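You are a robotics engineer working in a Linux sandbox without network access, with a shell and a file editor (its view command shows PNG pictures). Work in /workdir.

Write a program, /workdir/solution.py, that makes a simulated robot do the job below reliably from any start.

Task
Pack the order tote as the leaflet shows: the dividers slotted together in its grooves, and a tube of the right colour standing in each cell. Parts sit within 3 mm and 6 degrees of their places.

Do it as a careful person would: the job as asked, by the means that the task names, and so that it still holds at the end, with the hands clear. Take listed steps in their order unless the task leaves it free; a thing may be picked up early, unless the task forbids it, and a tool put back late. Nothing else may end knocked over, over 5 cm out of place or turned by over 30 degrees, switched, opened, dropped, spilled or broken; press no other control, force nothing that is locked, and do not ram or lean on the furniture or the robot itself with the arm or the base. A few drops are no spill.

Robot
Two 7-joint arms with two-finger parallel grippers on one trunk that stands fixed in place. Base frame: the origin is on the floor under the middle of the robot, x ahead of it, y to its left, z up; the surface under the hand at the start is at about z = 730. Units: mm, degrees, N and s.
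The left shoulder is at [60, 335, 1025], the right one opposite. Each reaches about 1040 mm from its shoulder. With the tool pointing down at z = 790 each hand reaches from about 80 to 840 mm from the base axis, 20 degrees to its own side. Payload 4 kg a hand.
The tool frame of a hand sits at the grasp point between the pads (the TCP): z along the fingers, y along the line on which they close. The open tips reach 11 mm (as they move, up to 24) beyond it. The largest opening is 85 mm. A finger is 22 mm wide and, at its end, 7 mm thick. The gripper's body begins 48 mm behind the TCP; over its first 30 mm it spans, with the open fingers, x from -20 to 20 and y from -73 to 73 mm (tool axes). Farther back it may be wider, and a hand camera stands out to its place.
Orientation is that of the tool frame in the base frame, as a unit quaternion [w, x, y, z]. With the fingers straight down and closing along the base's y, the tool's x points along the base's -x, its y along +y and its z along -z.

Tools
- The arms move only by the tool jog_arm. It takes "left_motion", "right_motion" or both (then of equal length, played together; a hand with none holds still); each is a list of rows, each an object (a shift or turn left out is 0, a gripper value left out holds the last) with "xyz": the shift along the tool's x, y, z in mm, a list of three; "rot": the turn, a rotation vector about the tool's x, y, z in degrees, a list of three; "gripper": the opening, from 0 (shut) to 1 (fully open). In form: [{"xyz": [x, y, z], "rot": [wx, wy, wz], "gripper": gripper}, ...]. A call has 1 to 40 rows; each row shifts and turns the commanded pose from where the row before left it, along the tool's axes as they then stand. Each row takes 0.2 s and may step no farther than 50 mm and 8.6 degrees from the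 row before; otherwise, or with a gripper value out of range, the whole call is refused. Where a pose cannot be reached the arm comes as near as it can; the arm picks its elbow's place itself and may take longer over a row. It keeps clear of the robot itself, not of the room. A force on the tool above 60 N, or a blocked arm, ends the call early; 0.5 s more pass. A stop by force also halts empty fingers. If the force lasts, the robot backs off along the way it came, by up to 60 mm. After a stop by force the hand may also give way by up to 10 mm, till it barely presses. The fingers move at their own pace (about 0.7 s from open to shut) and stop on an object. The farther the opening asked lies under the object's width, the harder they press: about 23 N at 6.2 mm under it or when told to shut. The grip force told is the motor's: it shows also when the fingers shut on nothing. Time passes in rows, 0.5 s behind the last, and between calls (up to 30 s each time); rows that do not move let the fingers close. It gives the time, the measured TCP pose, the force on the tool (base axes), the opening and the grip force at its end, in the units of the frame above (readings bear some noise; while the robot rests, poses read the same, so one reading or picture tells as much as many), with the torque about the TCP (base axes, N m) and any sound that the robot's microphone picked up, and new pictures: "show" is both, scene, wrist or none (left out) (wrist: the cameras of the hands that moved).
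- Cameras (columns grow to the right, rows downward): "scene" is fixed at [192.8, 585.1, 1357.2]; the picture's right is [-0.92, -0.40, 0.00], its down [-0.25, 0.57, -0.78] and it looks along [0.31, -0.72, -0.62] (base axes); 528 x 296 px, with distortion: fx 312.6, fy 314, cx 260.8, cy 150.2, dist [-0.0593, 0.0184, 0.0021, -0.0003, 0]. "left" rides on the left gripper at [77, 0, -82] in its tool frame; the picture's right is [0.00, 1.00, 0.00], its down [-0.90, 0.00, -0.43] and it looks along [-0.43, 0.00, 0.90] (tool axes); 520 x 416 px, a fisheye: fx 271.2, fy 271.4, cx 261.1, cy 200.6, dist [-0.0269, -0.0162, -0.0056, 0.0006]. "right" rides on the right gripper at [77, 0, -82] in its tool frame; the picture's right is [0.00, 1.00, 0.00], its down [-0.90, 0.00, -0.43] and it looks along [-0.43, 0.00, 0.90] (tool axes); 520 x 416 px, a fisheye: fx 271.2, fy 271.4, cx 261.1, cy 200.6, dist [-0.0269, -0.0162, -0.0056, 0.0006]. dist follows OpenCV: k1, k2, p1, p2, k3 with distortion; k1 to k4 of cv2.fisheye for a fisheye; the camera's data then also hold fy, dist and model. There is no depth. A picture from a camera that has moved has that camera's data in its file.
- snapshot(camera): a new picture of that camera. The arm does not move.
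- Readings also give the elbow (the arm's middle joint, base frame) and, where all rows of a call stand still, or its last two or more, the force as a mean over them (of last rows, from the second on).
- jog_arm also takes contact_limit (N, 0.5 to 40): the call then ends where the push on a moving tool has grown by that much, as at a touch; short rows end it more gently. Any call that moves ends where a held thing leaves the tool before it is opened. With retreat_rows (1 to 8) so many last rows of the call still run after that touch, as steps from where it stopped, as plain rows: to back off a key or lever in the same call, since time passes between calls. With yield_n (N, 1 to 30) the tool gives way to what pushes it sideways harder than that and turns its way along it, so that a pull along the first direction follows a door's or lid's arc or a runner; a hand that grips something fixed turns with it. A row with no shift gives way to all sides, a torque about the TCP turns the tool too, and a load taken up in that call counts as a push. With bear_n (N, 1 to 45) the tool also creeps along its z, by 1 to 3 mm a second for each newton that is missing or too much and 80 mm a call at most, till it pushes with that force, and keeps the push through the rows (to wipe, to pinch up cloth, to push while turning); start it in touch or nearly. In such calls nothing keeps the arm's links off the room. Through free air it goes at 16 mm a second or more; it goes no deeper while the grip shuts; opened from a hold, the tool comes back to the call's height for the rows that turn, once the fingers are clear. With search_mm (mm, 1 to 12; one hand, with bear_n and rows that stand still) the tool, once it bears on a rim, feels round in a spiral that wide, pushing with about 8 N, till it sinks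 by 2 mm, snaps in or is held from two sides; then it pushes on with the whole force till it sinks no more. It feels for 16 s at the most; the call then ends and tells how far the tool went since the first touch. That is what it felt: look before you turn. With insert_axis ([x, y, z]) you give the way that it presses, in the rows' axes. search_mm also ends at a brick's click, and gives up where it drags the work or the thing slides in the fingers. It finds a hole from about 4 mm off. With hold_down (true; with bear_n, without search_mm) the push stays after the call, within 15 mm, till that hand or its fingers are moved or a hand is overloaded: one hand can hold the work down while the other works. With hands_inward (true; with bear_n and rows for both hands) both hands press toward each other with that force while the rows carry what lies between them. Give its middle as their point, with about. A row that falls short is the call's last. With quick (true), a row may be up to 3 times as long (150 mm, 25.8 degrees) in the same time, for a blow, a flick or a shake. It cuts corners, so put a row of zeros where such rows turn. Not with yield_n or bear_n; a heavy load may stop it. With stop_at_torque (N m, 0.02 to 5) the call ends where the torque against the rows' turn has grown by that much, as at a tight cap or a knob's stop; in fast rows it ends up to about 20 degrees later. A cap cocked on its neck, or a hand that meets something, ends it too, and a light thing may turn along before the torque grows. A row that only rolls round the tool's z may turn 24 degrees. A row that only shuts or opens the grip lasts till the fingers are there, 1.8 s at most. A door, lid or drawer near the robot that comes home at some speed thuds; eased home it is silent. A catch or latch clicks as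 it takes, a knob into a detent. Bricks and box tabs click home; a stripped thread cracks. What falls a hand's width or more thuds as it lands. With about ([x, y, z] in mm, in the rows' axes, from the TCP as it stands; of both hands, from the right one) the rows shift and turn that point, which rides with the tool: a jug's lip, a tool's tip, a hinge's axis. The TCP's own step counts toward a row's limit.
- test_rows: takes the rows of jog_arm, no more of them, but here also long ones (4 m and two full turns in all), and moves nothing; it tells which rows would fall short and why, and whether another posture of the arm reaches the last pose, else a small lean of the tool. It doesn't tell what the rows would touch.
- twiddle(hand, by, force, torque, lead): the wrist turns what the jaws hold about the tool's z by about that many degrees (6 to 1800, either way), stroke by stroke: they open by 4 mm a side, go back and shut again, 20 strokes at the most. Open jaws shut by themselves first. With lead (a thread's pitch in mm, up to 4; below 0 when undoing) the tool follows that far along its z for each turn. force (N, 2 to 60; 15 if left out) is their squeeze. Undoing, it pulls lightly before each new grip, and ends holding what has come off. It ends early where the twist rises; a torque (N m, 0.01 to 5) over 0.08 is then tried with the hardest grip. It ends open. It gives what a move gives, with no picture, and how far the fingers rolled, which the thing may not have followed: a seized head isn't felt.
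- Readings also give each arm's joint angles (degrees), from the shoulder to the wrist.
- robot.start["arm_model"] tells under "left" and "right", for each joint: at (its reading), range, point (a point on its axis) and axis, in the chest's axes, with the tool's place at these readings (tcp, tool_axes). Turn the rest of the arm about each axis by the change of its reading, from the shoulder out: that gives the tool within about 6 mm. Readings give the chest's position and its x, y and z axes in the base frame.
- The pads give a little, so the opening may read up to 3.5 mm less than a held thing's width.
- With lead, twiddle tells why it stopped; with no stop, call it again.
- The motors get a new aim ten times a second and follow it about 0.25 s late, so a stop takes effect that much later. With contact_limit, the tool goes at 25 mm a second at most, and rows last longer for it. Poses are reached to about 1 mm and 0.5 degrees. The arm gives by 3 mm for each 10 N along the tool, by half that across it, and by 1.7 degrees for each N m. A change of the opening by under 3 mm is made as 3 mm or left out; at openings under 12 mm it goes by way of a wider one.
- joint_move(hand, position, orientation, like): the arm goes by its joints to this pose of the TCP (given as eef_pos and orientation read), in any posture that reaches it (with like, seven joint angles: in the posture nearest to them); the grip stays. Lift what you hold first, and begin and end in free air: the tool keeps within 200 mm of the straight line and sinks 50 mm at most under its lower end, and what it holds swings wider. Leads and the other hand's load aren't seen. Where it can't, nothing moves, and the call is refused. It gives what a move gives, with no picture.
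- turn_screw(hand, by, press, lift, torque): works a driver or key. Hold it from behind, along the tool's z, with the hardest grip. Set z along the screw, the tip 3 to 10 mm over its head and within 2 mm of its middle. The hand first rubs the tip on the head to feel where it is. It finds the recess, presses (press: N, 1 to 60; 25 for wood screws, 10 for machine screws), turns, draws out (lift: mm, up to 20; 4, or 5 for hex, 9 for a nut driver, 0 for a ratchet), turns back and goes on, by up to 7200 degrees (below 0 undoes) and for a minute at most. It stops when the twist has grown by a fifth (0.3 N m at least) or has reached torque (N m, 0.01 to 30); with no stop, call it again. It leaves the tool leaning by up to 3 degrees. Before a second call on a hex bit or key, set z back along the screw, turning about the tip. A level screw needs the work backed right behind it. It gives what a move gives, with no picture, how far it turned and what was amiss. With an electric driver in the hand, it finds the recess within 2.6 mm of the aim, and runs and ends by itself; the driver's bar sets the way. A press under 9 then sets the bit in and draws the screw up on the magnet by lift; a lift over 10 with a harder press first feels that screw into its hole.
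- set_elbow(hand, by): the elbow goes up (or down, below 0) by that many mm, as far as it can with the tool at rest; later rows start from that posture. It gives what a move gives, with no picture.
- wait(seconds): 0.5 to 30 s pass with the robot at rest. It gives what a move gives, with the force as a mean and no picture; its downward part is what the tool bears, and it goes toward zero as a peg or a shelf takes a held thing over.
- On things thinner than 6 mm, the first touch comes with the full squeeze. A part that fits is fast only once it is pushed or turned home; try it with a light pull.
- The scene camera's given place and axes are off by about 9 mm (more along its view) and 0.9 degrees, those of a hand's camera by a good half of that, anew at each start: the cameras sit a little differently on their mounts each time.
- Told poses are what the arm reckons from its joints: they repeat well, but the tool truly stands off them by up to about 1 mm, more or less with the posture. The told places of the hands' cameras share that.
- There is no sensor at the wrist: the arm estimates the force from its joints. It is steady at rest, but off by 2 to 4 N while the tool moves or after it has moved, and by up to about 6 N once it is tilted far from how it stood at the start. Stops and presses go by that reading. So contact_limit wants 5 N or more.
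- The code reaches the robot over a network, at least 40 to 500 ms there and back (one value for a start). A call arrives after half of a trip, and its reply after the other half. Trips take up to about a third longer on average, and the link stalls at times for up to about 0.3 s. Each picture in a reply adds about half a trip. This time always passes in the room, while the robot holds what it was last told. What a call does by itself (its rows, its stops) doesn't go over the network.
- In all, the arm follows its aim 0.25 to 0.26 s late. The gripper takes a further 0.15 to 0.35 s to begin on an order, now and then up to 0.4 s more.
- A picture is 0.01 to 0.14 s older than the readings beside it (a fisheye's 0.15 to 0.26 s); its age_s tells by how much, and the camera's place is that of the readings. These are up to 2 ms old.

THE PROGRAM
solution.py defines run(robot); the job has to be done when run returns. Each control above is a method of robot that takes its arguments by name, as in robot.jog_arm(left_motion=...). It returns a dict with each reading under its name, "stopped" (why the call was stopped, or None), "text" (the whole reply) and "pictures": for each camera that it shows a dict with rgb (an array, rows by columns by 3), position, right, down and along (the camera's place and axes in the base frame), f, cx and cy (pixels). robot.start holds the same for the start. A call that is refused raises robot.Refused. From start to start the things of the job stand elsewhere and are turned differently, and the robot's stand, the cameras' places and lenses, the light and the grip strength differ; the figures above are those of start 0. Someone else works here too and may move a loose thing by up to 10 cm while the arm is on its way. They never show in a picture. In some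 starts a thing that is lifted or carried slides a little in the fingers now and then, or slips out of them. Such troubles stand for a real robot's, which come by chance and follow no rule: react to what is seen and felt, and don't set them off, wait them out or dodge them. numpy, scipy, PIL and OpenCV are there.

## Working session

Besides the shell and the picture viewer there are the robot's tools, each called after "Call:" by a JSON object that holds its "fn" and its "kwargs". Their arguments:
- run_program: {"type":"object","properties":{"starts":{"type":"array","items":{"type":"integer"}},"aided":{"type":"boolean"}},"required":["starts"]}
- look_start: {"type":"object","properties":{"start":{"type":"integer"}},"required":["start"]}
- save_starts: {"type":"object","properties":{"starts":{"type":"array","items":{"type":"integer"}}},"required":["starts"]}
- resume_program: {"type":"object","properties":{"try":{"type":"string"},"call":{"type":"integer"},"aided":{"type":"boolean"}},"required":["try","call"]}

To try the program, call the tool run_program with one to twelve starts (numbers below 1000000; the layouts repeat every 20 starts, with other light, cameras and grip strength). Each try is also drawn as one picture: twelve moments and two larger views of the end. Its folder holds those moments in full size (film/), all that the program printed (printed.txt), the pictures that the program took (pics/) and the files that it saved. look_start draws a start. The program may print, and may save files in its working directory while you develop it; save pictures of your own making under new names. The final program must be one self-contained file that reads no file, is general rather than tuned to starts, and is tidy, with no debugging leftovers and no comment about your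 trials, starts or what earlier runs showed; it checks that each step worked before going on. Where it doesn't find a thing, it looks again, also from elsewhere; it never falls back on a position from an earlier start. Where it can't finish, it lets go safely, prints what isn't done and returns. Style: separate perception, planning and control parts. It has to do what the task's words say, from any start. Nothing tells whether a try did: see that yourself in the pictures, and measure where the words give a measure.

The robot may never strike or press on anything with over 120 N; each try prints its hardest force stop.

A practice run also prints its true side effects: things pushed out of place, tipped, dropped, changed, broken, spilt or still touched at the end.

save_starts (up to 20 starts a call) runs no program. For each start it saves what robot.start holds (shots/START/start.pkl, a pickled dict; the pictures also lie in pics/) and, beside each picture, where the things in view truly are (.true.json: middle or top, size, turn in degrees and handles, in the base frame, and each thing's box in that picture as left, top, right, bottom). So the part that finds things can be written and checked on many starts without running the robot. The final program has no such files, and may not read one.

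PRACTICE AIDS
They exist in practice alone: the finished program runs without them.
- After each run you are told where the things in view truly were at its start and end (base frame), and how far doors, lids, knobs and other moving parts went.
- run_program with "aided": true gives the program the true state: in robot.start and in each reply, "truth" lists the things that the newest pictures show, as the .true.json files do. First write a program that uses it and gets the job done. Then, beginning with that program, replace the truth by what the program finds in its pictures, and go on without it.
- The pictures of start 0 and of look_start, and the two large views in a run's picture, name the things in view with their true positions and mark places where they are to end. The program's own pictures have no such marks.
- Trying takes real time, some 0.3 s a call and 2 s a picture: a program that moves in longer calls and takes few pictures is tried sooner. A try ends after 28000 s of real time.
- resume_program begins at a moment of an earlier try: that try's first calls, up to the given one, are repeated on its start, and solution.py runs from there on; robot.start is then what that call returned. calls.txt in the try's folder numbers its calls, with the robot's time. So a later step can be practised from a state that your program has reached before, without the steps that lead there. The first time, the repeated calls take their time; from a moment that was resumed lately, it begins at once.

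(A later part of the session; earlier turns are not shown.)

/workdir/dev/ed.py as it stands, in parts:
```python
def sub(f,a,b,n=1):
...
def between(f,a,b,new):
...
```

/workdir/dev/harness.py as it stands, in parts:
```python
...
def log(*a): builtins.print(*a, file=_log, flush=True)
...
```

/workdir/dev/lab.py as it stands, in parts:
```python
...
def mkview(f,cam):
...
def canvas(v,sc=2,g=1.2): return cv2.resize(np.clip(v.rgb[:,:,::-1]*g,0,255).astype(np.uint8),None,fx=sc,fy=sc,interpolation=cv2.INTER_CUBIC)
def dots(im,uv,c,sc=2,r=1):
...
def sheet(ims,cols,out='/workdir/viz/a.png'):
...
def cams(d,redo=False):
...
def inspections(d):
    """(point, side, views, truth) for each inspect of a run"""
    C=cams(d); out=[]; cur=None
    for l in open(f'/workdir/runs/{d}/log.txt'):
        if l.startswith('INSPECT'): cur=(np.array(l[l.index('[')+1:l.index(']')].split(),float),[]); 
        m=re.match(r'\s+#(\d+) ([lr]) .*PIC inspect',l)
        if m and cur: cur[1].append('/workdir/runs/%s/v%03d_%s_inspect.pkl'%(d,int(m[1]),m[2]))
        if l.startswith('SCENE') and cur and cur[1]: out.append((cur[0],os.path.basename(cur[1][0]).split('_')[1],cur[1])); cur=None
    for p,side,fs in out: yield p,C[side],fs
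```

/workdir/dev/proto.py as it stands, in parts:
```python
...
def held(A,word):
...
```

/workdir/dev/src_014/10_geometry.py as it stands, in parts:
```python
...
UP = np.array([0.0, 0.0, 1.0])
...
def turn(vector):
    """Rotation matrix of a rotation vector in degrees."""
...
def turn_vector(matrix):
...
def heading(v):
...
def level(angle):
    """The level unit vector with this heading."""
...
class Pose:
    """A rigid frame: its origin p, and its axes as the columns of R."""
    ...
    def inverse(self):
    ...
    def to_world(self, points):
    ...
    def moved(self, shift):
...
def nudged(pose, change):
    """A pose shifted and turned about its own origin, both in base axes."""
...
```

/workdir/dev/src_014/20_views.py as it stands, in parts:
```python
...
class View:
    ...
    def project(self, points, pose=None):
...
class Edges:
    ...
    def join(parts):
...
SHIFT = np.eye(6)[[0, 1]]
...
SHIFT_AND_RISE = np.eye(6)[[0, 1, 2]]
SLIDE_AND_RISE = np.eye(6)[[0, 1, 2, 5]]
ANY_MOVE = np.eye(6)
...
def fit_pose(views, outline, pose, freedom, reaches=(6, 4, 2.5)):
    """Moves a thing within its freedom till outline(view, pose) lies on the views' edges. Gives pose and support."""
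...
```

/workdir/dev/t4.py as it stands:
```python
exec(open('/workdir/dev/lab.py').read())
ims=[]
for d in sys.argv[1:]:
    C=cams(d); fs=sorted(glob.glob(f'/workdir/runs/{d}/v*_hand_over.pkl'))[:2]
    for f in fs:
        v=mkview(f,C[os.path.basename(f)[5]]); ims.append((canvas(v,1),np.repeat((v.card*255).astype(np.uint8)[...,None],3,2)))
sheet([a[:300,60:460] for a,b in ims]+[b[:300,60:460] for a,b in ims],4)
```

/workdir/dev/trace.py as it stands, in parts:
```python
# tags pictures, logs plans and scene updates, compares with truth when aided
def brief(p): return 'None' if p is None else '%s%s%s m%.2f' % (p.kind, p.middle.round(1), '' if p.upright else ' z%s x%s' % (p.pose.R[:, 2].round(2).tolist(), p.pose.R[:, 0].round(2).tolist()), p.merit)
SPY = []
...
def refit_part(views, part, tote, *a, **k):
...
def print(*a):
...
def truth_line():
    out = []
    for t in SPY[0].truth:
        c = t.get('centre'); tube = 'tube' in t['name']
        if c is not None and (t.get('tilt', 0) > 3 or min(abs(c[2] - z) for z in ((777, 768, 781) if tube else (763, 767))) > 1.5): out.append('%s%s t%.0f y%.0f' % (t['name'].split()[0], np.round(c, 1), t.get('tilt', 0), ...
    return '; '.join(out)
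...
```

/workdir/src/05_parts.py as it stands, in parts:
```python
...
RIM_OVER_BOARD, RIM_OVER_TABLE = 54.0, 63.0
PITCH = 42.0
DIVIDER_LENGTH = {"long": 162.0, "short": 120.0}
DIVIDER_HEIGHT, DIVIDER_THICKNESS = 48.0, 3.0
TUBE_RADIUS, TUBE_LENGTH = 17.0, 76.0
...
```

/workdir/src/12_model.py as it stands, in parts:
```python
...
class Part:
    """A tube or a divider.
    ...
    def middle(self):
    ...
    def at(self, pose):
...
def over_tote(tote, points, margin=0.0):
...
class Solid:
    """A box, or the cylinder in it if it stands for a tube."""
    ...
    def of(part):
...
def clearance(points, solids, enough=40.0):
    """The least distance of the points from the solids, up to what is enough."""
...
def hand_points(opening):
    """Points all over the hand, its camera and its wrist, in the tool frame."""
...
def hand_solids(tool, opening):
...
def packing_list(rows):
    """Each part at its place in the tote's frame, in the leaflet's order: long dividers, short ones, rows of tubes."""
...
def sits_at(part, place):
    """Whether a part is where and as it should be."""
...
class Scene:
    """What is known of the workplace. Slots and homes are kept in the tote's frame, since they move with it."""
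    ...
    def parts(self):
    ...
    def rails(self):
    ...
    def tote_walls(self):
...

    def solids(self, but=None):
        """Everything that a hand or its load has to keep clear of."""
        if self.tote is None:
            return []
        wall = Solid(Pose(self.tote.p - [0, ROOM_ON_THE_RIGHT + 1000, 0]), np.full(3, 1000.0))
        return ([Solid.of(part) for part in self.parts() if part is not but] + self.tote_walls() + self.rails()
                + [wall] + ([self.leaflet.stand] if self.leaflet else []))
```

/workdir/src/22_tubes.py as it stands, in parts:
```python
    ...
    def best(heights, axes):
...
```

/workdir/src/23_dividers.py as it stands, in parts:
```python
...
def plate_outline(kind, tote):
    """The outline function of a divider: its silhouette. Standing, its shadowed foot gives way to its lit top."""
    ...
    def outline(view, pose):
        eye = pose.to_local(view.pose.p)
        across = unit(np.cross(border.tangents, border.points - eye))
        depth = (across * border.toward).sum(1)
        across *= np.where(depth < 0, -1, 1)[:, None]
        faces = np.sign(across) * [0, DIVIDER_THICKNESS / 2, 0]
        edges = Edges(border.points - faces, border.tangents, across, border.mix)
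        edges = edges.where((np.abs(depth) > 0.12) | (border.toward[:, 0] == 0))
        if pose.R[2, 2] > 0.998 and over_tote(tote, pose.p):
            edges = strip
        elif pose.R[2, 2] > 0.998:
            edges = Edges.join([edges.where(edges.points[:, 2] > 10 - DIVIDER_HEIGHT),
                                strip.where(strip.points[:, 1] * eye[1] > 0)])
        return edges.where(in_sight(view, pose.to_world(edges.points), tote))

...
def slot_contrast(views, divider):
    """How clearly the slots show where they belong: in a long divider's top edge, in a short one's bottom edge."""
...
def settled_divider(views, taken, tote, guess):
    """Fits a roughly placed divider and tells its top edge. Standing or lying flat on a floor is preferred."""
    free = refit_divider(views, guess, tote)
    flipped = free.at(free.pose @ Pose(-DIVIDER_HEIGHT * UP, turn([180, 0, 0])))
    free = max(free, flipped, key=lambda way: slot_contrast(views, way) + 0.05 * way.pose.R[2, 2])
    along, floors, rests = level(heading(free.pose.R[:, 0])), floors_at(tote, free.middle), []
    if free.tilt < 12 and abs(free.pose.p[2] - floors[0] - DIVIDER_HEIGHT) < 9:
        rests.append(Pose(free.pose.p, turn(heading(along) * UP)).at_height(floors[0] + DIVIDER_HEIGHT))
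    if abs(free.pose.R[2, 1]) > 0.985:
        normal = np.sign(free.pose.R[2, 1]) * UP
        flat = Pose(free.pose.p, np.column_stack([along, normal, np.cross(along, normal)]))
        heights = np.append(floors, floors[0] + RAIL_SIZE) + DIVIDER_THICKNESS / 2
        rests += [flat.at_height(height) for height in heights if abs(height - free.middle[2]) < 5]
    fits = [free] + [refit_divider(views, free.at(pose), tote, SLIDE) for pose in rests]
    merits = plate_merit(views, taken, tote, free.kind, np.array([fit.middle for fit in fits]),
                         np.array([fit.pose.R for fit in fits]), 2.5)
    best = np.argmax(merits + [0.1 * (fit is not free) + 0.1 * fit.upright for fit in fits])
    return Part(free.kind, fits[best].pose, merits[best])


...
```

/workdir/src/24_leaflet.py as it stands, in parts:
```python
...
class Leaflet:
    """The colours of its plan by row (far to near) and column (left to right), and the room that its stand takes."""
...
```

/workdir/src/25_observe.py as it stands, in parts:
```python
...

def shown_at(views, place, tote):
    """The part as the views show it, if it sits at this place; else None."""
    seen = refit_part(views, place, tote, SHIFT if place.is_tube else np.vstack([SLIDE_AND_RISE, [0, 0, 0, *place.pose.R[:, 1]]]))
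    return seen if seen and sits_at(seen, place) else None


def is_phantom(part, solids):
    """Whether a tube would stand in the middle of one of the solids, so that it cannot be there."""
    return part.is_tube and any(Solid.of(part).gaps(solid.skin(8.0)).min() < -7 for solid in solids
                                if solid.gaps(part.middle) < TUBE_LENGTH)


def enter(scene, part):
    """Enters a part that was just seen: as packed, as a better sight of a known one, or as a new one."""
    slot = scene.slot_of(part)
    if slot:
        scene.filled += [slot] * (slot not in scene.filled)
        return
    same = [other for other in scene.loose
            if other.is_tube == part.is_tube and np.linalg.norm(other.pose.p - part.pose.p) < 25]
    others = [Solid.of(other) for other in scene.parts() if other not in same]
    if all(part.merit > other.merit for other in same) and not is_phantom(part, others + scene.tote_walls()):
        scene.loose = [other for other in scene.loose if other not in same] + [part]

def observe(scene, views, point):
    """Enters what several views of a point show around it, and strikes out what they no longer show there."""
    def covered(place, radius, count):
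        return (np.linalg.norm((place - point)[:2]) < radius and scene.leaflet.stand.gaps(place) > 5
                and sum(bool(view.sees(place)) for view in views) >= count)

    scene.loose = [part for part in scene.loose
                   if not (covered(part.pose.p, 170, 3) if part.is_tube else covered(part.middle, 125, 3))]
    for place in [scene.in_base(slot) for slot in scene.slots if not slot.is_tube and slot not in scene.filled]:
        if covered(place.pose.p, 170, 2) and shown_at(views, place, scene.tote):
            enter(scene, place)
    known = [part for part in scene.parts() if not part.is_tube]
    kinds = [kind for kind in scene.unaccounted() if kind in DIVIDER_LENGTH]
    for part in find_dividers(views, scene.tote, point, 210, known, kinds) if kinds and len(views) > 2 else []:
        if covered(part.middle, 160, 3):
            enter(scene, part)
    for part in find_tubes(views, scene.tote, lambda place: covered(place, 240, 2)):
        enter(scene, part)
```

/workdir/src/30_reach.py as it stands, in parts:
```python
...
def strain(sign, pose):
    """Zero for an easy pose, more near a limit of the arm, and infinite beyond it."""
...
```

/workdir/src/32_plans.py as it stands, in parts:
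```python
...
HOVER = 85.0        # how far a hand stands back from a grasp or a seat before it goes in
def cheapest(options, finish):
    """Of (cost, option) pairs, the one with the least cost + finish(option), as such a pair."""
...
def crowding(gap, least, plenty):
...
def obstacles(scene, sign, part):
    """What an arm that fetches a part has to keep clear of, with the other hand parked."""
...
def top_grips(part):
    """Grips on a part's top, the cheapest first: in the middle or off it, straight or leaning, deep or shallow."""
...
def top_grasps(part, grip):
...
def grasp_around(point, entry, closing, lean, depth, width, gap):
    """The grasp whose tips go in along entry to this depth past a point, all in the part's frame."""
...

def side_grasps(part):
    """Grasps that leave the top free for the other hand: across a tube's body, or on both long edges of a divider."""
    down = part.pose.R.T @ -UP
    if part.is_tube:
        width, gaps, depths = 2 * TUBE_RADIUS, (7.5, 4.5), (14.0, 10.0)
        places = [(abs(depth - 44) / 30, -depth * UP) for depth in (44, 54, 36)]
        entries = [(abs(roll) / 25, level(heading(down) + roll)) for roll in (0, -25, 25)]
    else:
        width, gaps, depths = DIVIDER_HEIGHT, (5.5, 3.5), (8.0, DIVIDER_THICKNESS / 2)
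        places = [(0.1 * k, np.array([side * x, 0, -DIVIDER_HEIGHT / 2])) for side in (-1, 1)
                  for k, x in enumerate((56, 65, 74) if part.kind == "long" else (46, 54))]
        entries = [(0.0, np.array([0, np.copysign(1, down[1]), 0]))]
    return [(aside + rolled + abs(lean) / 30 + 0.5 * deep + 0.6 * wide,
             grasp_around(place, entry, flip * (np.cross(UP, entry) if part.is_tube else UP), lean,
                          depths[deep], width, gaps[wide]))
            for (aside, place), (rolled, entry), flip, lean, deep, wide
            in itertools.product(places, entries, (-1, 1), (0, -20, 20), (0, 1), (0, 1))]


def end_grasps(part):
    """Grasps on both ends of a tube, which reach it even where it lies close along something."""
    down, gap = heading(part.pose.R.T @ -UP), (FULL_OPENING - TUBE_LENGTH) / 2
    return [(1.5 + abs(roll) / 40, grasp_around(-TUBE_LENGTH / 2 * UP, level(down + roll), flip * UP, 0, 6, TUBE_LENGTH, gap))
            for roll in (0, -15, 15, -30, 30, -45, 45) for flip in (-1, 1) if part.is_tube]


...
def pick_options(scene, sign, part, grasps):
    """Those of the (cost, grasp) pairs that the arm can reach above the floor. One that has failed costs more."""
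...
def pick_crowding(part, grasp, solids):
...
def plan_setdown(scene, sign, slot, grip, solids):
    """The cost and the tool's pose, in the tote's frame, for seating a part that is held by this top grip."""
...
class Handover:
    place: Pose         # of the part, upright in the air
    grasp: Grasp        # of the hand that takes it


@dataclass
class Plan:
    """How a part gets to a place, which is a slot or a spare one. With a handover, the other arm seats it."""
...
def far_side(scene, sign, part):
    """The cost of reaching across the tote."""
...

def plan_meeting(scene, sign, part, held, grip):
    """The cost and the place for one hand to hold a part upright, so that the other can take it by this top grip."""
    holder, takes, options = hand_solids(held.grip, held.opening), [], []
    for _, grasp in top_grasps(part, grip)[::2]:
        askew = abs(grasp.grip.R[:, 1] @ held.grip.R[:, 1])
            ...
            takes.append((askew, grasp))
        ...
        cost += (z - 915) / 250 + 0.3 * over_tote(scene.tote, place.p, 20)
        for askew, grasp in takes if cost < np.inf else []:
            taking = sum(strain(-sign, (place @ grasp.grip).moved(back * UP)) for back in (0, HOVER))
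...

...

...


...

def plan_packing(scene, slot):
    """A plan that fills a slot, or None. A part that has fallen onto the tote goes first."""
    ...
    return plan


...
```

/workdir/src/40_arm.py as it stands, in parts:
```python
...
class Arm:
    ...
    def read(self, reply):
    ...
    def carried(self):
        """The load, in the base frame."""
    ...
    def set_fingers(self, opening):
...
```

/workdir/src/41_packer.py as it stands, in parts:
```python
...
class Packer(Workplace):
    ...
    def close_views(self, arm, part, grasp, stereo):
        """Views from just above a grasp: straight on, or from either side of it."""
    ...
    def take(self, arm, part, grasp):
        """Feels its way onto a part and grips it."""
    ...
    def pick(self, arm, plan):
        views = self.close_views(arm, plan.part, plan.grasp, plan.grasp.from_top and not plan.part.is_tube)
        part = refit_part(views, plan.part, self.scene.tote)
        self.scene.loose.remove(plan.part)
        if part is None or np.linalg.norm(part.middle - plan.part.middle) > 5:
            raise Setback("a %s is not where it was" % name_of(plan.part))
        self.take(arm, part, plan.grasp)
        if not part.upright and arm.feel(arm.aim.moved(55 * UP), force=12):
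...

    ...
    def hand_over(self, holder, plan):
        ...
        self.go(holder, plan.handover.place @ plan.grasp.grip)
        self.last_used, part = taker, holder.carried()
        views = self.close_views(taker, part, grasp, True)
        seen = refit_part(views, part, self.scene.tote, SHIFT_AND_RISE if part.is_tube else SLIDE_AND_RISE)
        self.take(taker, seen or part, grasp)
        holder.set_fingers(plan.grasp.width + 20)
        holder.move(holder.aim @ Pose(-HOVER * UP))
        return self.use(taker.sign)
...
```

View /workdir/viz/a.png

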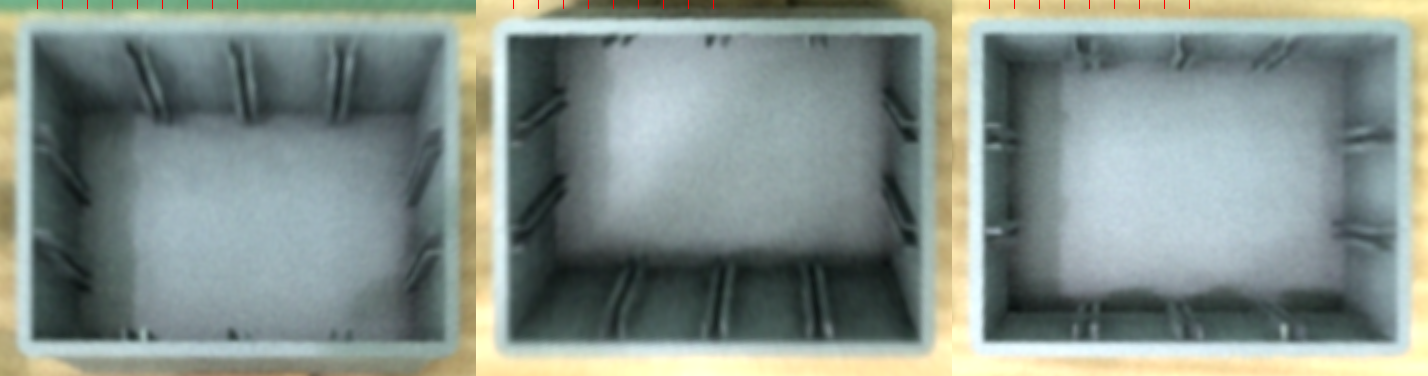

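```bash
cd /workdir && cp -r src dev/src_016 && cat > /tmp/e1.py <<'E'
exec(open('/workdir/dev/ed.py').read())
# ribs
sub('05_parts.py','PITCH = 42.0\n','GROOVE_SIZE = np.array([7.0, 12.0, 50.0])               # of the pair of ribs at a divider\'s end\nPITCH = 42.0\n')
sub('12_model.py','''    def solids(self, but=None):''','''    def grooves(self):
        return [Solid(self.tote @ slot.pose @ Pose([side * (DIVIDER_LENGTH[slot.kind] / 2 - 1), 0, -DIVIDER_HEIGHT / 2]),
                      GROOVE_SIZE / 2) for slot in self.slots if not slot.is_tube for side in (-1, 1)]

    def solids(self, but=None):''')
sub('12_model.py','''        return ([Solid.of(part) for part in self.parts() if part is not but] + self.tote_walls() + self.rails()
                + [wall] + ([self.leaflet.stand] if self.leaflet else []))''',
'''        return ([Solid.of(part) for part in self.parts() if part is not but] + self.tote_walls() + self.grooves()
                + self.rails() + [wall] + ([self.leaflet.stand] if self.leaflet else []))''')
# grasps
between('32_plans.py','def side_grasps(part):','def end_grasps(part):','''def body_grasps(tube):
    down = heading(tube.pose.R.T @ -UP)
    return [(abs(depth - 44) / 30 + abs(roll) / 25 + abs(lean) / 30 + 0.5 * shallow + 0.6 * narrow,
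             grasp_around(-depth * UP, level(down + roll), level(down + roll + side), lean,
                          14 - 4 * shallow, 2 * TUBE_RADIUS, 7.5 - 3 * narrow))
            for depth, roll, side, lean, shallow, narrow
            in itertools.product((44, 54, 36), (0, -25, 25), (-90, 90), (0, -20, 20), (0, 1), (0, 1))]


def edge_grasps(divider):
    down, grasps = np.array([0, np.copysign(1, -divider.pose.R[2, 1]), 0]), []
    offsets = (56, 65, 74, 38, 0) if divider.kind == "long" else (46, 54, 25, 0)
    places = {(0.2 * k, side * x) for k, x in enumerate(offsets) for side in (-1, 1)}
    for (aside, x), roll, flip, lean, shallow, narrow in itertools.product(
            sorted(places), (0, -12, 12, -24, 24), (-1, 1), (0, -20, 20), (0, 1), (0, 1)):
        rolled, (cos, sin, _) = turn([roll, 0, 0]), np.abs(level(roll))
        depth = (DIVIDER_THICKNESS / 2 if shallow else 8) + DIVIDER_HEIGHT / 2 * sin
        grasps.append((aside + abs(roll) / 20 + abs(lean) / 30 + 0.5 * shallow + 0.6 * narrow,
                       grasp_around([x, 0, -DIVIDER_HEIGHT / 2], rolled @ down, flip * rolled @ UP, lean, depth,
                                    DIVIDER_HEIGHT * cos + DIVIDER_THICKNESS * sin, 5.5 - 2 * narrow)))
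    return grasps


def side_grasps(part):
    """Grasps that leave the top free for the other hand: across a tube's body, or on both long edges of a divider."""
    return body_grasps(part) if part.is_tube else edge_grasps(part)


''')
between('32_plans.py','def plan_meeting(','def plan_packing(','''def plan_meeting(scene, sign, part, held, seatings):
    """The cost and the way for one hand to hold a part upright, and for the other to take and seat it.

    seatings are the other hand's choices, as (cost, top grip, seat).
    """
    holder, takes, options = hand_solids(held.grip, held.opening), [], []
    for cost, grip, seat in seatings:
        for _, grasp in top_grasps(part, grip)[::2]:
            askew = abs(grasp.grip.R[:, 1] @ held.grip.R[:, 1])
            if len(takes) < 6 and not 0.14 < askew < 0.99 or not part.is_tube:
                if clearance(grasp.grip.to_world(hand_points(round(grasp.opening))), holder) > 4:
                    takes.append((cost + askew, grasp, seat))
    for x, y, z, yaw in itertools.product((420, 500), (-120, 0, 120), (915, 960, 1010), range(0, 360, 20)):
        place = Pose([x, scene.tote.p[1] + y, z], turn(yaw * UP))
        cost = sum(strain(sign, place @ held.grip @ Pose(-back * UP)) for back in (0, HOVER))
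        cost += (z - 915) / 250 + 0.3 * over_tote(scene.tote, place.p, 20)
        for more, grasp, seat in takes[:6] if cost < np.inf else []:
            more += sum(strain(-sign, (place @ grasp.grip).moved(back * UP)) for back in (0, HOVER))
            options.append((cost + more, Handover(place, grasp, seat)))

    def room(meeting):
        tools = (held.grip, held.grip @ Pose(-HOVER * UP), meeting.grasp.grip)
        points = np.vstack([(meeting.place @ tool).to_world(hand_points(60)) for tool in tools])
        return crowding(min(clearance(points, solids), points[:, 2].min() - scene.tote.p[2] - 25), 15, 30)

    solids = scene.solids(but=part)
    return cheapest(options, room)


def plan_with_handover(scene, part, slot):
    """The best plan in which one hand rights a fallen part and the other seats it, or None."""
    options, seatings = [], {}
    for sign in (1, -1):
        choices = [(cost + seating, grip, seat) for cost, grip in top_grips(slot)[:14]
                   for seating, seat in [plan_setdown(scene, -sign, slot, grip, scene.solids(but=part))] if seat]
        seatings[sign], solids = sorted(choices, key=lambda choice: choice[0]), obstacles(scene, sign, part)
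        options += [(cost + far_side(scene, sign, part) + pick_crowding(part, grasp, solids),
                     Plan(sign, part, grasp, slot, None))
                    for cost, grasp in pick_options(scene, sign, part, side_grasps(part)) if choices]

    def meeting(plan):
        cost, plan.handover = plan_meeting(scene, plan.sign, part, plan.grasp, seatings[plan.sign])
        plan.seat = plan.handover and plan.handover.seat
        return cost

    return cheapest(sorted(options, key=lambda pair: pair[0])[:24], meeting)[1]


''')
sub('32_plans.py','''            if len(takes) < 6 and not 0.14 < askew < 0.99 or not part.is_tube:
                if clearance(grasp.grip.to_world(hand_points(round(grasp.opening))), holder) > 4:
                    takes.append((cost + askew, grasp, seat))
''','''            if len(takes) < 6 and not (part.is_tube and 0.14 < askew < 0.99):
                if clearance(grasp.grip.to_world(hand_points(round(grasp.opening))), holder) > 4:
                    takes.append((cost + askew, grasp, seat))
''')
sub('32_plans.py','in takes[:6] if','in takes if')
sub('32_plans.py','''    grasp: Grasp        # of the hand that takes it
''','''    grasp: Grasp        # of the hand that takes it
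    seat: Pose          # of that hand
''')
# pick
sub('41_packer.py','''        part = refit_part(views, plan.part, self.scene.tote)
        self.scene.loose.remove(plan.part)
''','''        part = refit_part(views, plan.part, self.scene.tote)
        if part is None and not (plan.part.is_tube or plan.part.upright):
            part = plan.part    # a fallen divider may hardly stand out from its neighbours in a single view
        self.scene.loose.remove(plan.part)
''')
# outline modes
sub('23_dividers.py','''        if pose.R[2, 2] > 0.998 and over_tote(tote, pose.p):
            edges = strip
        elif pose.R[2, 2] > 0.998:
''','''        standing = pose.R[2, 2] > 0.998 and pose.p[2] < tote.p[2] + 15
        if standing and over_tote(tote, pose.p):
            edges = strip
        elif standing:
''')
sub('23_dividers.py','slot_contrast(views, way) + 0.05 * way.pose.R[2, 2])','slot_contrast(views, way) + 0.05 * way.pose.R[2, 2]\n               + 0.6 * way.pose.R[2, 2] ** 5)')
E
python3 /tmp/e1.py; cat dev/t5.py; rm -f viz/a.png; python3 dev/t4.py 013_start208 016_start405 016_start411 016_start418
```

```text
exec(open('/workdir/dev/lab.py').read())
pos=[];neg=[]
for d in sys.argv[1:]:
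    n=0
    for p,cam,fs in inspections(d):
        tote=cam.tote
        if abs(p[1]-tote.p[1]+250)>190: continue
        n+=1
        if n>7: break
        vs=[mkview(f,cam) for f in fs]; tr=[t for v in vs for t in (v.truth or []) if 'div' in t['name']]
        for k,kind in enumerate(['short','long','short','short','long']):
            P=Part(kind,Pose(tote.p+[-125+45*k,-250,-6],turn(90*UP)))
            if np.linalg.norm((P.middle-p)[:2])>125 or sum(bool(v.sees(P.middle)) for v in vs)<3: continue
            there=any(np.linalg.norm(np.array(t['centre'])-P.middle)<4 for t in tr)
            r=refit_divider(vs,P,tote,SLIDE); (pos if there else neg).append(round(r.merit*(np.linalg.norm(r.middle-P.middle)<5),2))
print('there',sorted(map(float,pos))[:25],len(pos)); print('gone',sorted(map(float,neg))[::-1][:15],len(neg))
```

View /workdir/viz/a.png

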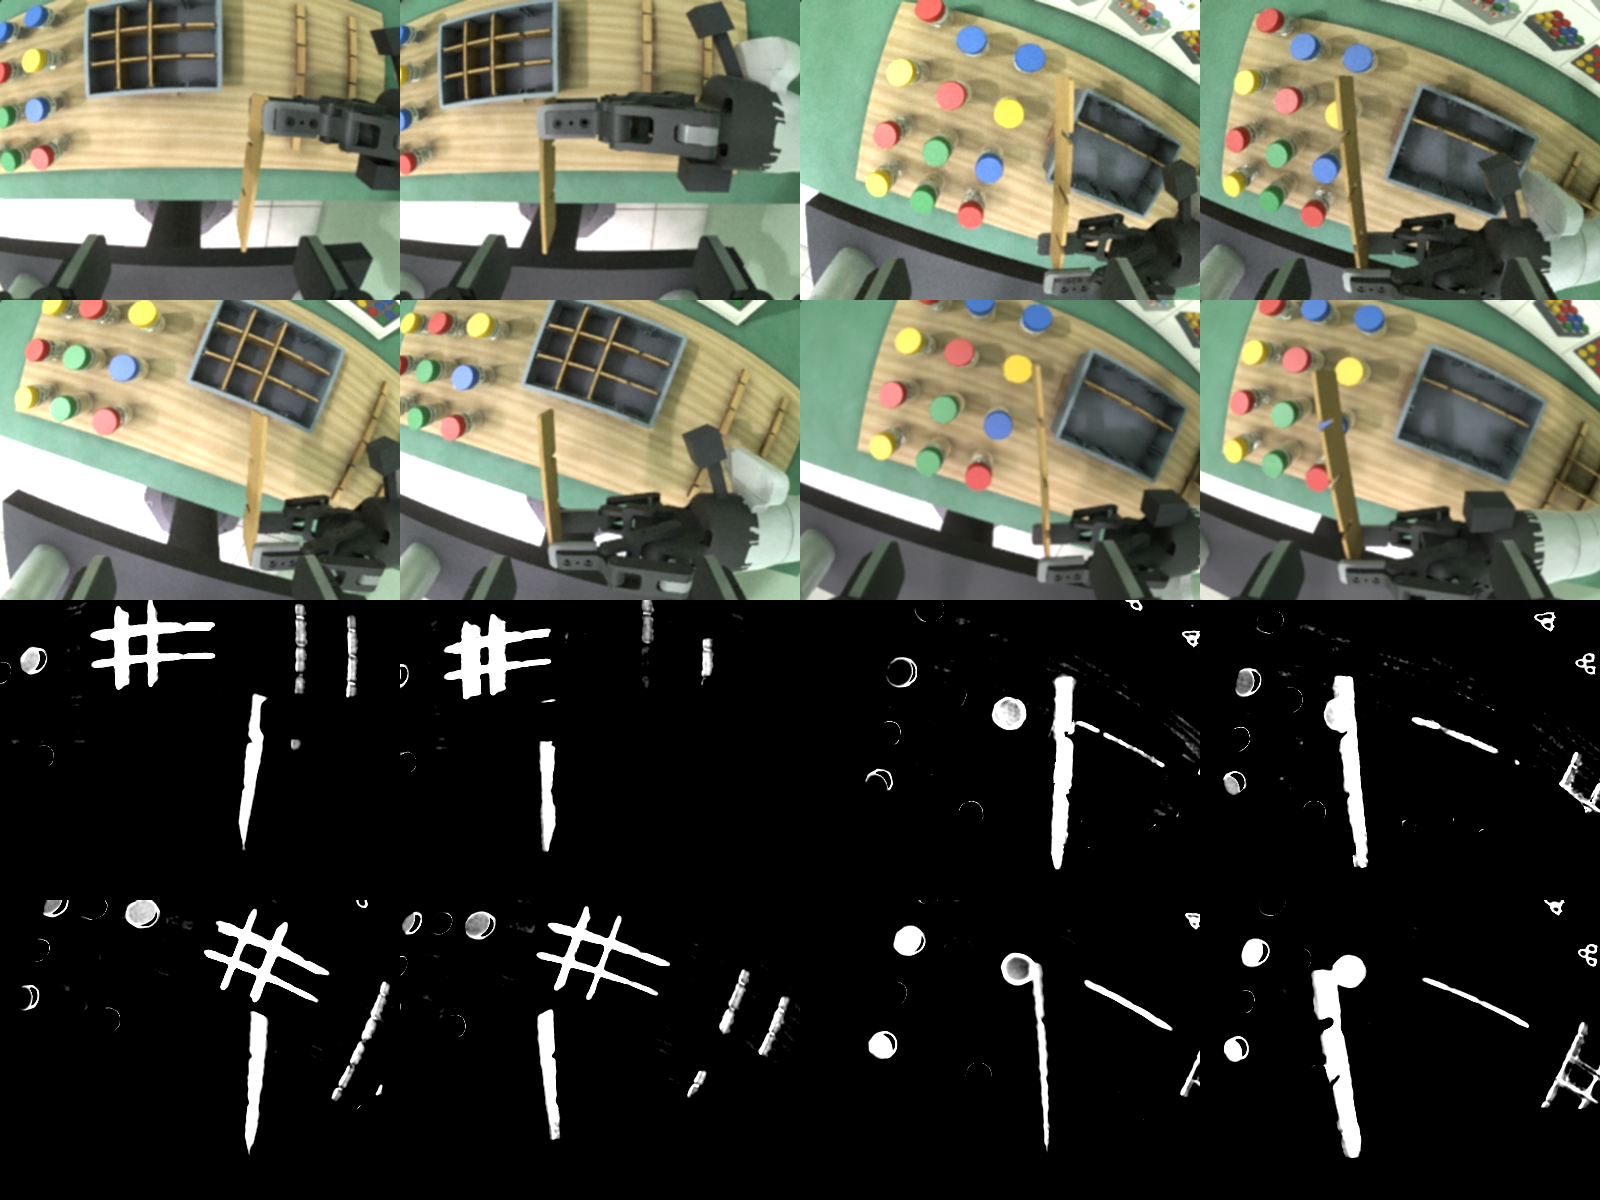

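```bash
cd /workdir && cat > dev/t7.py <<'E'
exec(open('/workdir/dev/lab.py').read())
ims=[]
for d,kind,mid,x in [('013_start208','short',[419.3,-130.1,935.3],180),('016_start405','long',[418.8,93.7,935.7],None),('016_start411','short',[420.4,75.5,936],200),('016_start418','long',[420.4,-4.1,935.9],20)]:
    C=cams(d); fs=sorted(glob.glob(f'/workdir/runs/{d}/v*_hand_over.pkl'))[:2]
    vs=[mkview(f,C[os.path.basename(f)[5]]) for f in fs]; tote=C['l'].tote
    if x is None: x=heading(vs[0].tool.R[:,0])
    P=Part(kind,Pose(np.array(mid)+24*UP,turn(x*UP)))
    for off in ([0,0,0,0,0,0],[0,4,0,0,0,6],[3,-4,3,0,0,-6],[0,8,0,0,0,8],[0,-8,0,0,0,8]):
        p0=nudged(P.pose,np.array(off,float))
        pose,m=fit_pose(vs,plate_outline(kind,tote),p0,ANY_MOVE,(16,10,6,4,2.5))
        rel=P.pose.inverse()@pose; print(d,off,rel.p,turn_vector(rel.R),round(m,2))
        if not any(off): best=pose
    for v in vs:
        im=canvas(v,1); dots(im,v.project(best.to_world(plate_outline(kind,tote)(v,best).points)),(0,0,255),1); ims.append(im[:300,60:460])
sheet(ims,4)
E
rm -f viz/a.png; python3 dev/t7.py
```

```text
013_start208 [0, 0, 0, 0, 0, 0] [ 1.07 -3.55 -4.75] [ 2.48 -0.81 -4.07] 0.56
013_start208 [0, 4, 0, 0, 0, 6] [ 1.06 -3.56 -4.74] [ 2.51 -0.82 -4.03] 0.57
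013_start208 [3, -4, 3, 0, 0, -6] [ 1.07 -3.56 -4.73] [ 2.49 -0.79 -4.06] 0.56
013_start208 [0, 8, 0, 0, 0, 8] [ 1.07 -3.55 -4.76] [ 2.49 -0.81 -4.06] 0.56
013_start208 [0, -8, 0, 0, 0, 8] [ 1.07 -3.56 -4.75] [ 2.49 -0.81 -4.06] 0.56
016_start405 [0, 0, 0, 0, 0, 0] [-1.5  -1.87  1.4 ] [0.06 1.48 1.97] 0.62
016_start405 [0, 4, 0, 0, 0, 6] [-1.5  -1.87  1.4 ] [0.06 1.49 1.97] 0.62
016_start405 [3, -4, 3, 0, 0, -6] [-1.5  -1.87  1.39] [0.06 1.49 1.97] 0.62
016_start405 [0, 8, 0, 0, 0, 8] [-1.52 -1.89  1.34] [0.08 1.44 1.98] 0.63
016_start405 [0, -8, 0, 0, 0, 8] [-1.51 -1.87  1.41] [0.06 1.48 1.97] 0.62
016_start411 [0, 0, 0, 0, 0, 0] [ 1.66  0.56 -1.03] [-0.87 -0.3   1.7 ] 0.56
016_start411 [0, 4, 0, 0, 0, 6] [ 1.69  0.55 -1.11] [-0.84 -0.23  1.7 ] 0.57
016_start411 [3, -4, 3, 0, 0, -6] [ 1.68  0.55 -1.09] [-0.84 -0.25  1.7 ] 0.56
016_start411 [0, 8, 0, 0, 0, 8] [-7.95 -0.57 -3.93] [-1.27  5.91 -0.01] 0.46
016_start411 [0, -8, 0, 0, 0, 8] [ 1.68  0.55 -1.09] [-0.85 -0.26  1.7 ] 0.56
016_start418 [0, 0, 0, 0, 0, 0] [6.66 7.42 0.5 ] [-3.94  1.82  5.28] 0.49
016_start418 [0, 4, 0, 0, 0, 6] [0.35 7.06 0.08] [-3.65  0.77  4.82] 0.58
016_start418 [3, -4, 3, 0, 0, -6] [ 7.44  7.29 -0.67] [-4.31  4.91  5.21] 0.41
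016_start418 [0, 8, 0, 0, 0, 8] [0.34 7.05 0.01] [-3.63  0.76  4.81] 0.58
016_start418 [0, -8, 0, 0, 0, 8] [0.32 7.07 0.12] [-3.67  0.72  4.82] 0.57
```

View /workdir/viz/a.png

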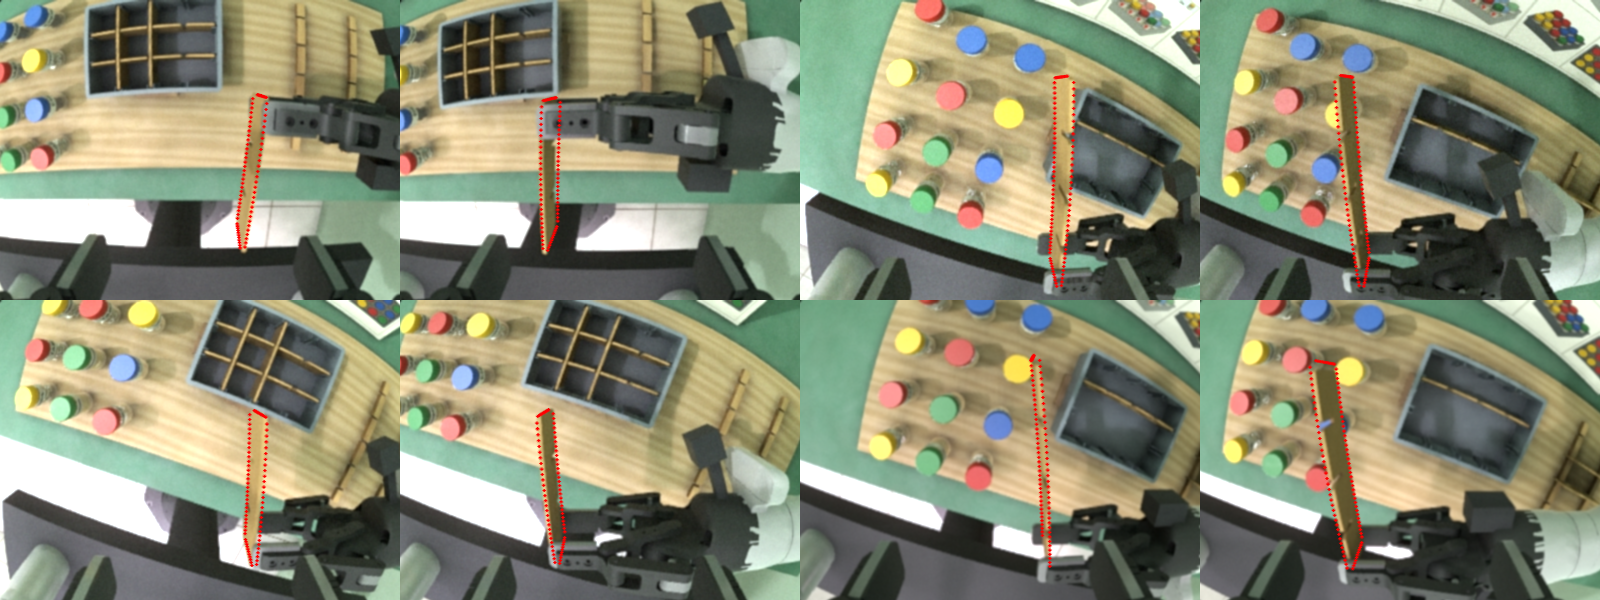

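```bash
cd /workdir && cat > /tmp/e2.py <<'E'
exec(open('/workdir/dev/ed.py').read())
between('25_observe.py','def shown_at(','def is_phantom(','''def shown_at(views, place, tote):
    """The part as the views show it, if it sits at this place; else None."""
    pitching = np.r_[0, 0, 0, place.pose.R[:, 1]]
    seen = refit_part(views, place, tote, SHIFT if place.is_tube else np.vstack([SLIDE_AND_RISE, pitching]))
    return seen if seen and sits_at(seen, place) else None


def shown_in_hand(views, part, tote):
    """A part that the other hand holds upright, as the views show it. A divider may have swung between the pads."""
    if part.is_tube:
        return refit_part(views, part, tote, SHIFT_AND_RISE) or part
    freedom = np.vstack([SLIDE_AND_RISE, np.r_[0, 0, 0, part.pose.R[:, 0]]])
    pose, merit = fit_pose(views, plate_outline(part.kind, tote), part.pose, freedom, (14, 9, 6, 4, 2.5))
    return part.at(pose) if merit > 0.4 else part


def still_standing(views, divider, tote):
    """A divider that stood, as the views show it if it has hardly moved since; else None."""
    seen = refit_part(views, divider, tote) if divider.upright else None
    return seen if seen and np.linalg.norm(seen.middle - divider.middle) < 5 else None


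''')
sub('25_observe.py','''    scene.loose = [part for part in scene.loose
                   if not (covered(part.pose.p, 170, 3) if part.is_tube else covered(part.middle, 125, 3))]
''','''    def kept(part):
        if part.is_tube:
            return None if covered(part.pose.p, 170, 3) else part
        return still_standing(views, part, scene.tote) if covered(part.middle, 125, 3) else part

    scene.loose = list(filter(None, map(kept, scene.loose)))
''')
sub('41_packer.py','''        self.last_used, part = taker, holder.carried()
        views = self.close_views(taker, part, grasp, True)
        seen = refit_part(views, part, self.scene.tote, SHIFT_AND_RISE if part.is_tube else SLIDE_AND_RISE)
        self.take(taker, seen or part, grasp)
        holder.set_fingers(plan.grasp.width + 20)
''','''        self.last_used, part = taker, holder.carried()
        views = self.close_views(taker, part, grasp, True)
        self.take(taker, shown_in_hand(views, part, self.scene.tote), grasp)
        holder.set_fingers(plan.grasp.width + 20)
''')
E
python3 /tmp/e2.py; sed -i 's/self.bearing=0//' dev/t_fall.py; (timeout 560 python3 dev/t_fall.py div 0 40 v > /tmp/f1.txt 2>&1 &) ; cat > dev/t8.py <<'E'
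# replays the inspections of a run through observe (dividers only)
exec(open('/workdir/dev/lab.py').read())
ROWS=[['red','red','blue','green'],['yellow','red','blue','blue'],['yellow','yellow','red','green']]
d=sys.argv[1]; sc=Scene(); sc.slots=packing_list(ROWS); sc.leaflet=Leaflet(ROWS,Solid(Pose([3000,0,0]),np.ones(3)))
find_tubes=lambda *a:[]
def brief(p): return '%s%s%s m%.2f' % (p.kind, p.middle.round(0), '' if p.upright else ' t%.0f y%.0f' % (p.tilt,heading(p.pose.R[:,0])), p.merit)
plans={}
L=open(f'/workdir/runs/{d}/log.txt').read().split('\n'); k=0
for l in L:
    if l.startswith('INSPECT'): k+=1
    if l.startswith('PLAN'): plans.setdefault(k,[]).append(np.array(l[l.index('[',5)+1:l.index(']')].split(),float))
for n,(p,cam,fs) in enumerate(inspections(d)):
    if n>=int(sys.argv[2]): break
    for q in plans.get(n,[]):
        if sc.loose:
            x=min(sc.loose,key=lambda a:np.linalg.norm(a.middle-q))
            if np.linalg.norm(x.middle-q)<30: sc.loose.remove(x); print('  take',brief(x))
    sc.tote=sc.tote or cam.tote; vs=[mkview(f,cam) for f in fs]; t0=time.time()
    observe(sc,vs,p); print(n,p[:2],len(sc.filled),'; '.join(brief(x) for x in sc.loose),'%.0fs'%(time.time()-t0),flush=True)
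E
python3 dev/t8.py 016_start413 14; python3 dev/t8.py 016_start418 12
```

```text
0 [ 420. -215.] 0 short[ 316. -225.  763.] m0.88; short[ 450. -226.  763.] m0.71; short[ 405. -226.  763.] m0.78; long[ 495. -226.  763.] m0.68; long[ 361. -225.  763.] m0.80 2s
1 [421. 265.] 0 short[ 316. -225.  763.] m0.88; short[ 450. -226.  763.] m0.71; short[ 405. -226.  763.] m0.78; long[ 495. -226.  763.] m0.68; long[ 361. -225.  763.] m0.80 0s
2 [551. 265.] 0 short[ 316. -225.  763.] m0.88; short[ 450. -226.  763.] m0.71; short[ 405. -226.  763.] m0.78; long[ 495. -226.  763.] m0.68; long[ 361. -225.  763.] m0.80 0s
3 [311. 266.] 0 short[ 316. -225.  763.] m0.88; short[ 450. -226.  763.] m0.71; short[ 405. -226.  763.] m0.78; long[ 495. -226.  763.] m0.68; long[ 361. -225.  763.] m0.80 0s
4 [441.  25.] 0 short[ 316. -225.  763.] m0.88; short[ 450. -226.  763.] m0.71; short[ 405. -226.  763.] m0.78; long[ 495. -226.  763.] m0.68; long[ 361. -225.  763.] m0.80 0s
  take long[ 495. -226.  763.] m0.68
5 [439.  25.] 0 short[ 316. -225.  763.] m0.88; short[ 450. -226.  763.] m0.71; short[ 405. -226.  763.] m0.78; long[ 361. -225.  763.] m0.80 2s
6 [475. -83.] 0 short[ 316. -225.  763.] m0.88; short[ 450. -226.  763.] m0.71; short[ 405. -226.  763.] m0.78; long[ 361. -225.  763.] m0.80; long[ 475. -226.  754.] t78 y91 m0.73 1s
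  take long[ 361. -225.  763.] m0.80
  take long[ 475. -226.  754.] t78 y91 m0.73
7 [440.  25.] 1 short[ 316. -225.  763.] m0.88; short[ 450. -226.  763.] m0.71; short[ 405. -226.  763.] m0.78 2s
8 [ 494. -300.] 1 short[ 316. -225.  763.] m0.88; short[ 406. -225.  763.] m0.90; long[ 475. -227.  757.] t75 y90 m0.80 1s
  take long[ 475. -227.  757.] t75 y90 m0.80
9 [441.  25.] 1 short[ 316. -225.  763.] m0.88; short[ 406. -225.  763.] m0.90 1s
10 [ 510. -278.] 1 short[ 316. -225.  763.] m0.88; short[ 405. -225.  763.] m0.91; long[ 474. -226.  756.] t79 y90 m0.67; short[ 471. -220.  782.] t35 y108 m0.48 1s
  take long[ 474. -226.  756.] t79 y90 m0.67
11 [441.  25.] 1 short[ 316. -225.  763.] m0.88; short[ 405. -225.  763.] m0.91; short[ 471. -220.  782.] t35 y108 m0.48 1s
12 [ 494. -300.] 1 short[ 316. -225.  763.] m0.88; short[ 406. -225.  763.] m0.82; short[ 448. -225.  763.] m0.70 1s
13 [ 438. -365.] 1 short[ 316. -225.  763.] m0.88; short[ 406. -225.  763.] m0.82; short[ 448. -225.  763.] m0.70 1s
0 [ 471. -364.] 0 short[ 500. -375.  763.] m0.69; short[ 366. -375.  763.] m0.84; short[ 456. -375.  763.] m0.77; long[ 411. -375.  763.] m0.81; long[ 545. -375.  763.] m0.67 2s
1 [470. 116.] 0 short[ 500. -375.  763.] m0.69; short[ 366. -375.  763.] m0.84; short[ 456. -375.  763.] m0.77; long[ 411. -375.  763.] m0.81; long[ 545. -375.  763.] m0.67 0s
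2 [600. 116.] 0 short[ 500. -375.  763.] m0.69; short[ 366. -375.  763.] m0.84; short[ 456. -375.  763.] m0.77; long[ 411. -375.  763.] m0.81; long[ 545. -375.  763.] m0.67 0s
3 [360. 115.] 0 short[ 500. -375.  763.] m0.69; short[ 366. -375.  763.] m0.84; short[ 456. -375.  763.] m0.77; long[ 411. -375.  763.] m0.81; long[ 545. -375.  763.] m0.67 0s
  take long[ 545. -375.  763.] m0.67
4 [ 490. -124.] 0 short[ 500. -375.  763.] m0.69; short[ 366. -375.  763.] m0.84; short[ 456. -375.  763.] m0.77; long[ 411. -375.  763.] m0.81 1s
5 [ 536. -303.] 0 short[ 498. -374.  763.] m0.57; short[ 366. -375.  763.] m0.84; short[ 456. -375.  763.] m0.67; long[ 411. -375.  763.] m0.81; long[ 525. -375.  756.] t76 y90 m0.81 1s
  take long[ 411. -375.  763.] m0.81
  take long[ 525. -375.  756.] t76 y90 m0.81
6 [ 490. -124.] 1 short[ 498. -374.  763.] m0.57; short[ 366. -375.  763.] m0.84; short[ 456. -375.  763.] m0.67 1s
7 [ 549. -449.] 1 short[ 366. -375.  763.] m0.84; short[ 456. -374.  763.] m0.82; long[ 525. -376.  757.] t75 y90 m0.80 1s
8 [ 489. -514.] 1 short[ 366. -375.  763.] m0.84; short[ 456. -374.  763.] m0.82; long[ 525. -376.  757.] t75 y90 m0.80 1s
  take long[ 525. -376.  757.] t75 y90 m0.80
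9 [ 490. -124.] 1 short[ 366. -375.  763.] m0.84; short[ 456. -374.  763.] m0.82; long[ 454. -121.  781.] t64 y107 m0.96 1s
  take long[ 454. -121.  781.] t64 y107 m0.96
10 [ 490. -124.] 1 short[ 366. -375.  763.] m0.84; short[ 456. -374.  763.] m0.82; long[ 454. -122.  781.] t64 y107 m0.99 1s
  take long[ 454. -122.  781.] t64 y107 m0.99
11 [ 489. -124.] 1 short[ 366. -375.  763.] m0.84; short[ 456. -374.  763.] m0.82; long[ 453. -122.  781.] t65 y107 m0.95 1s
```

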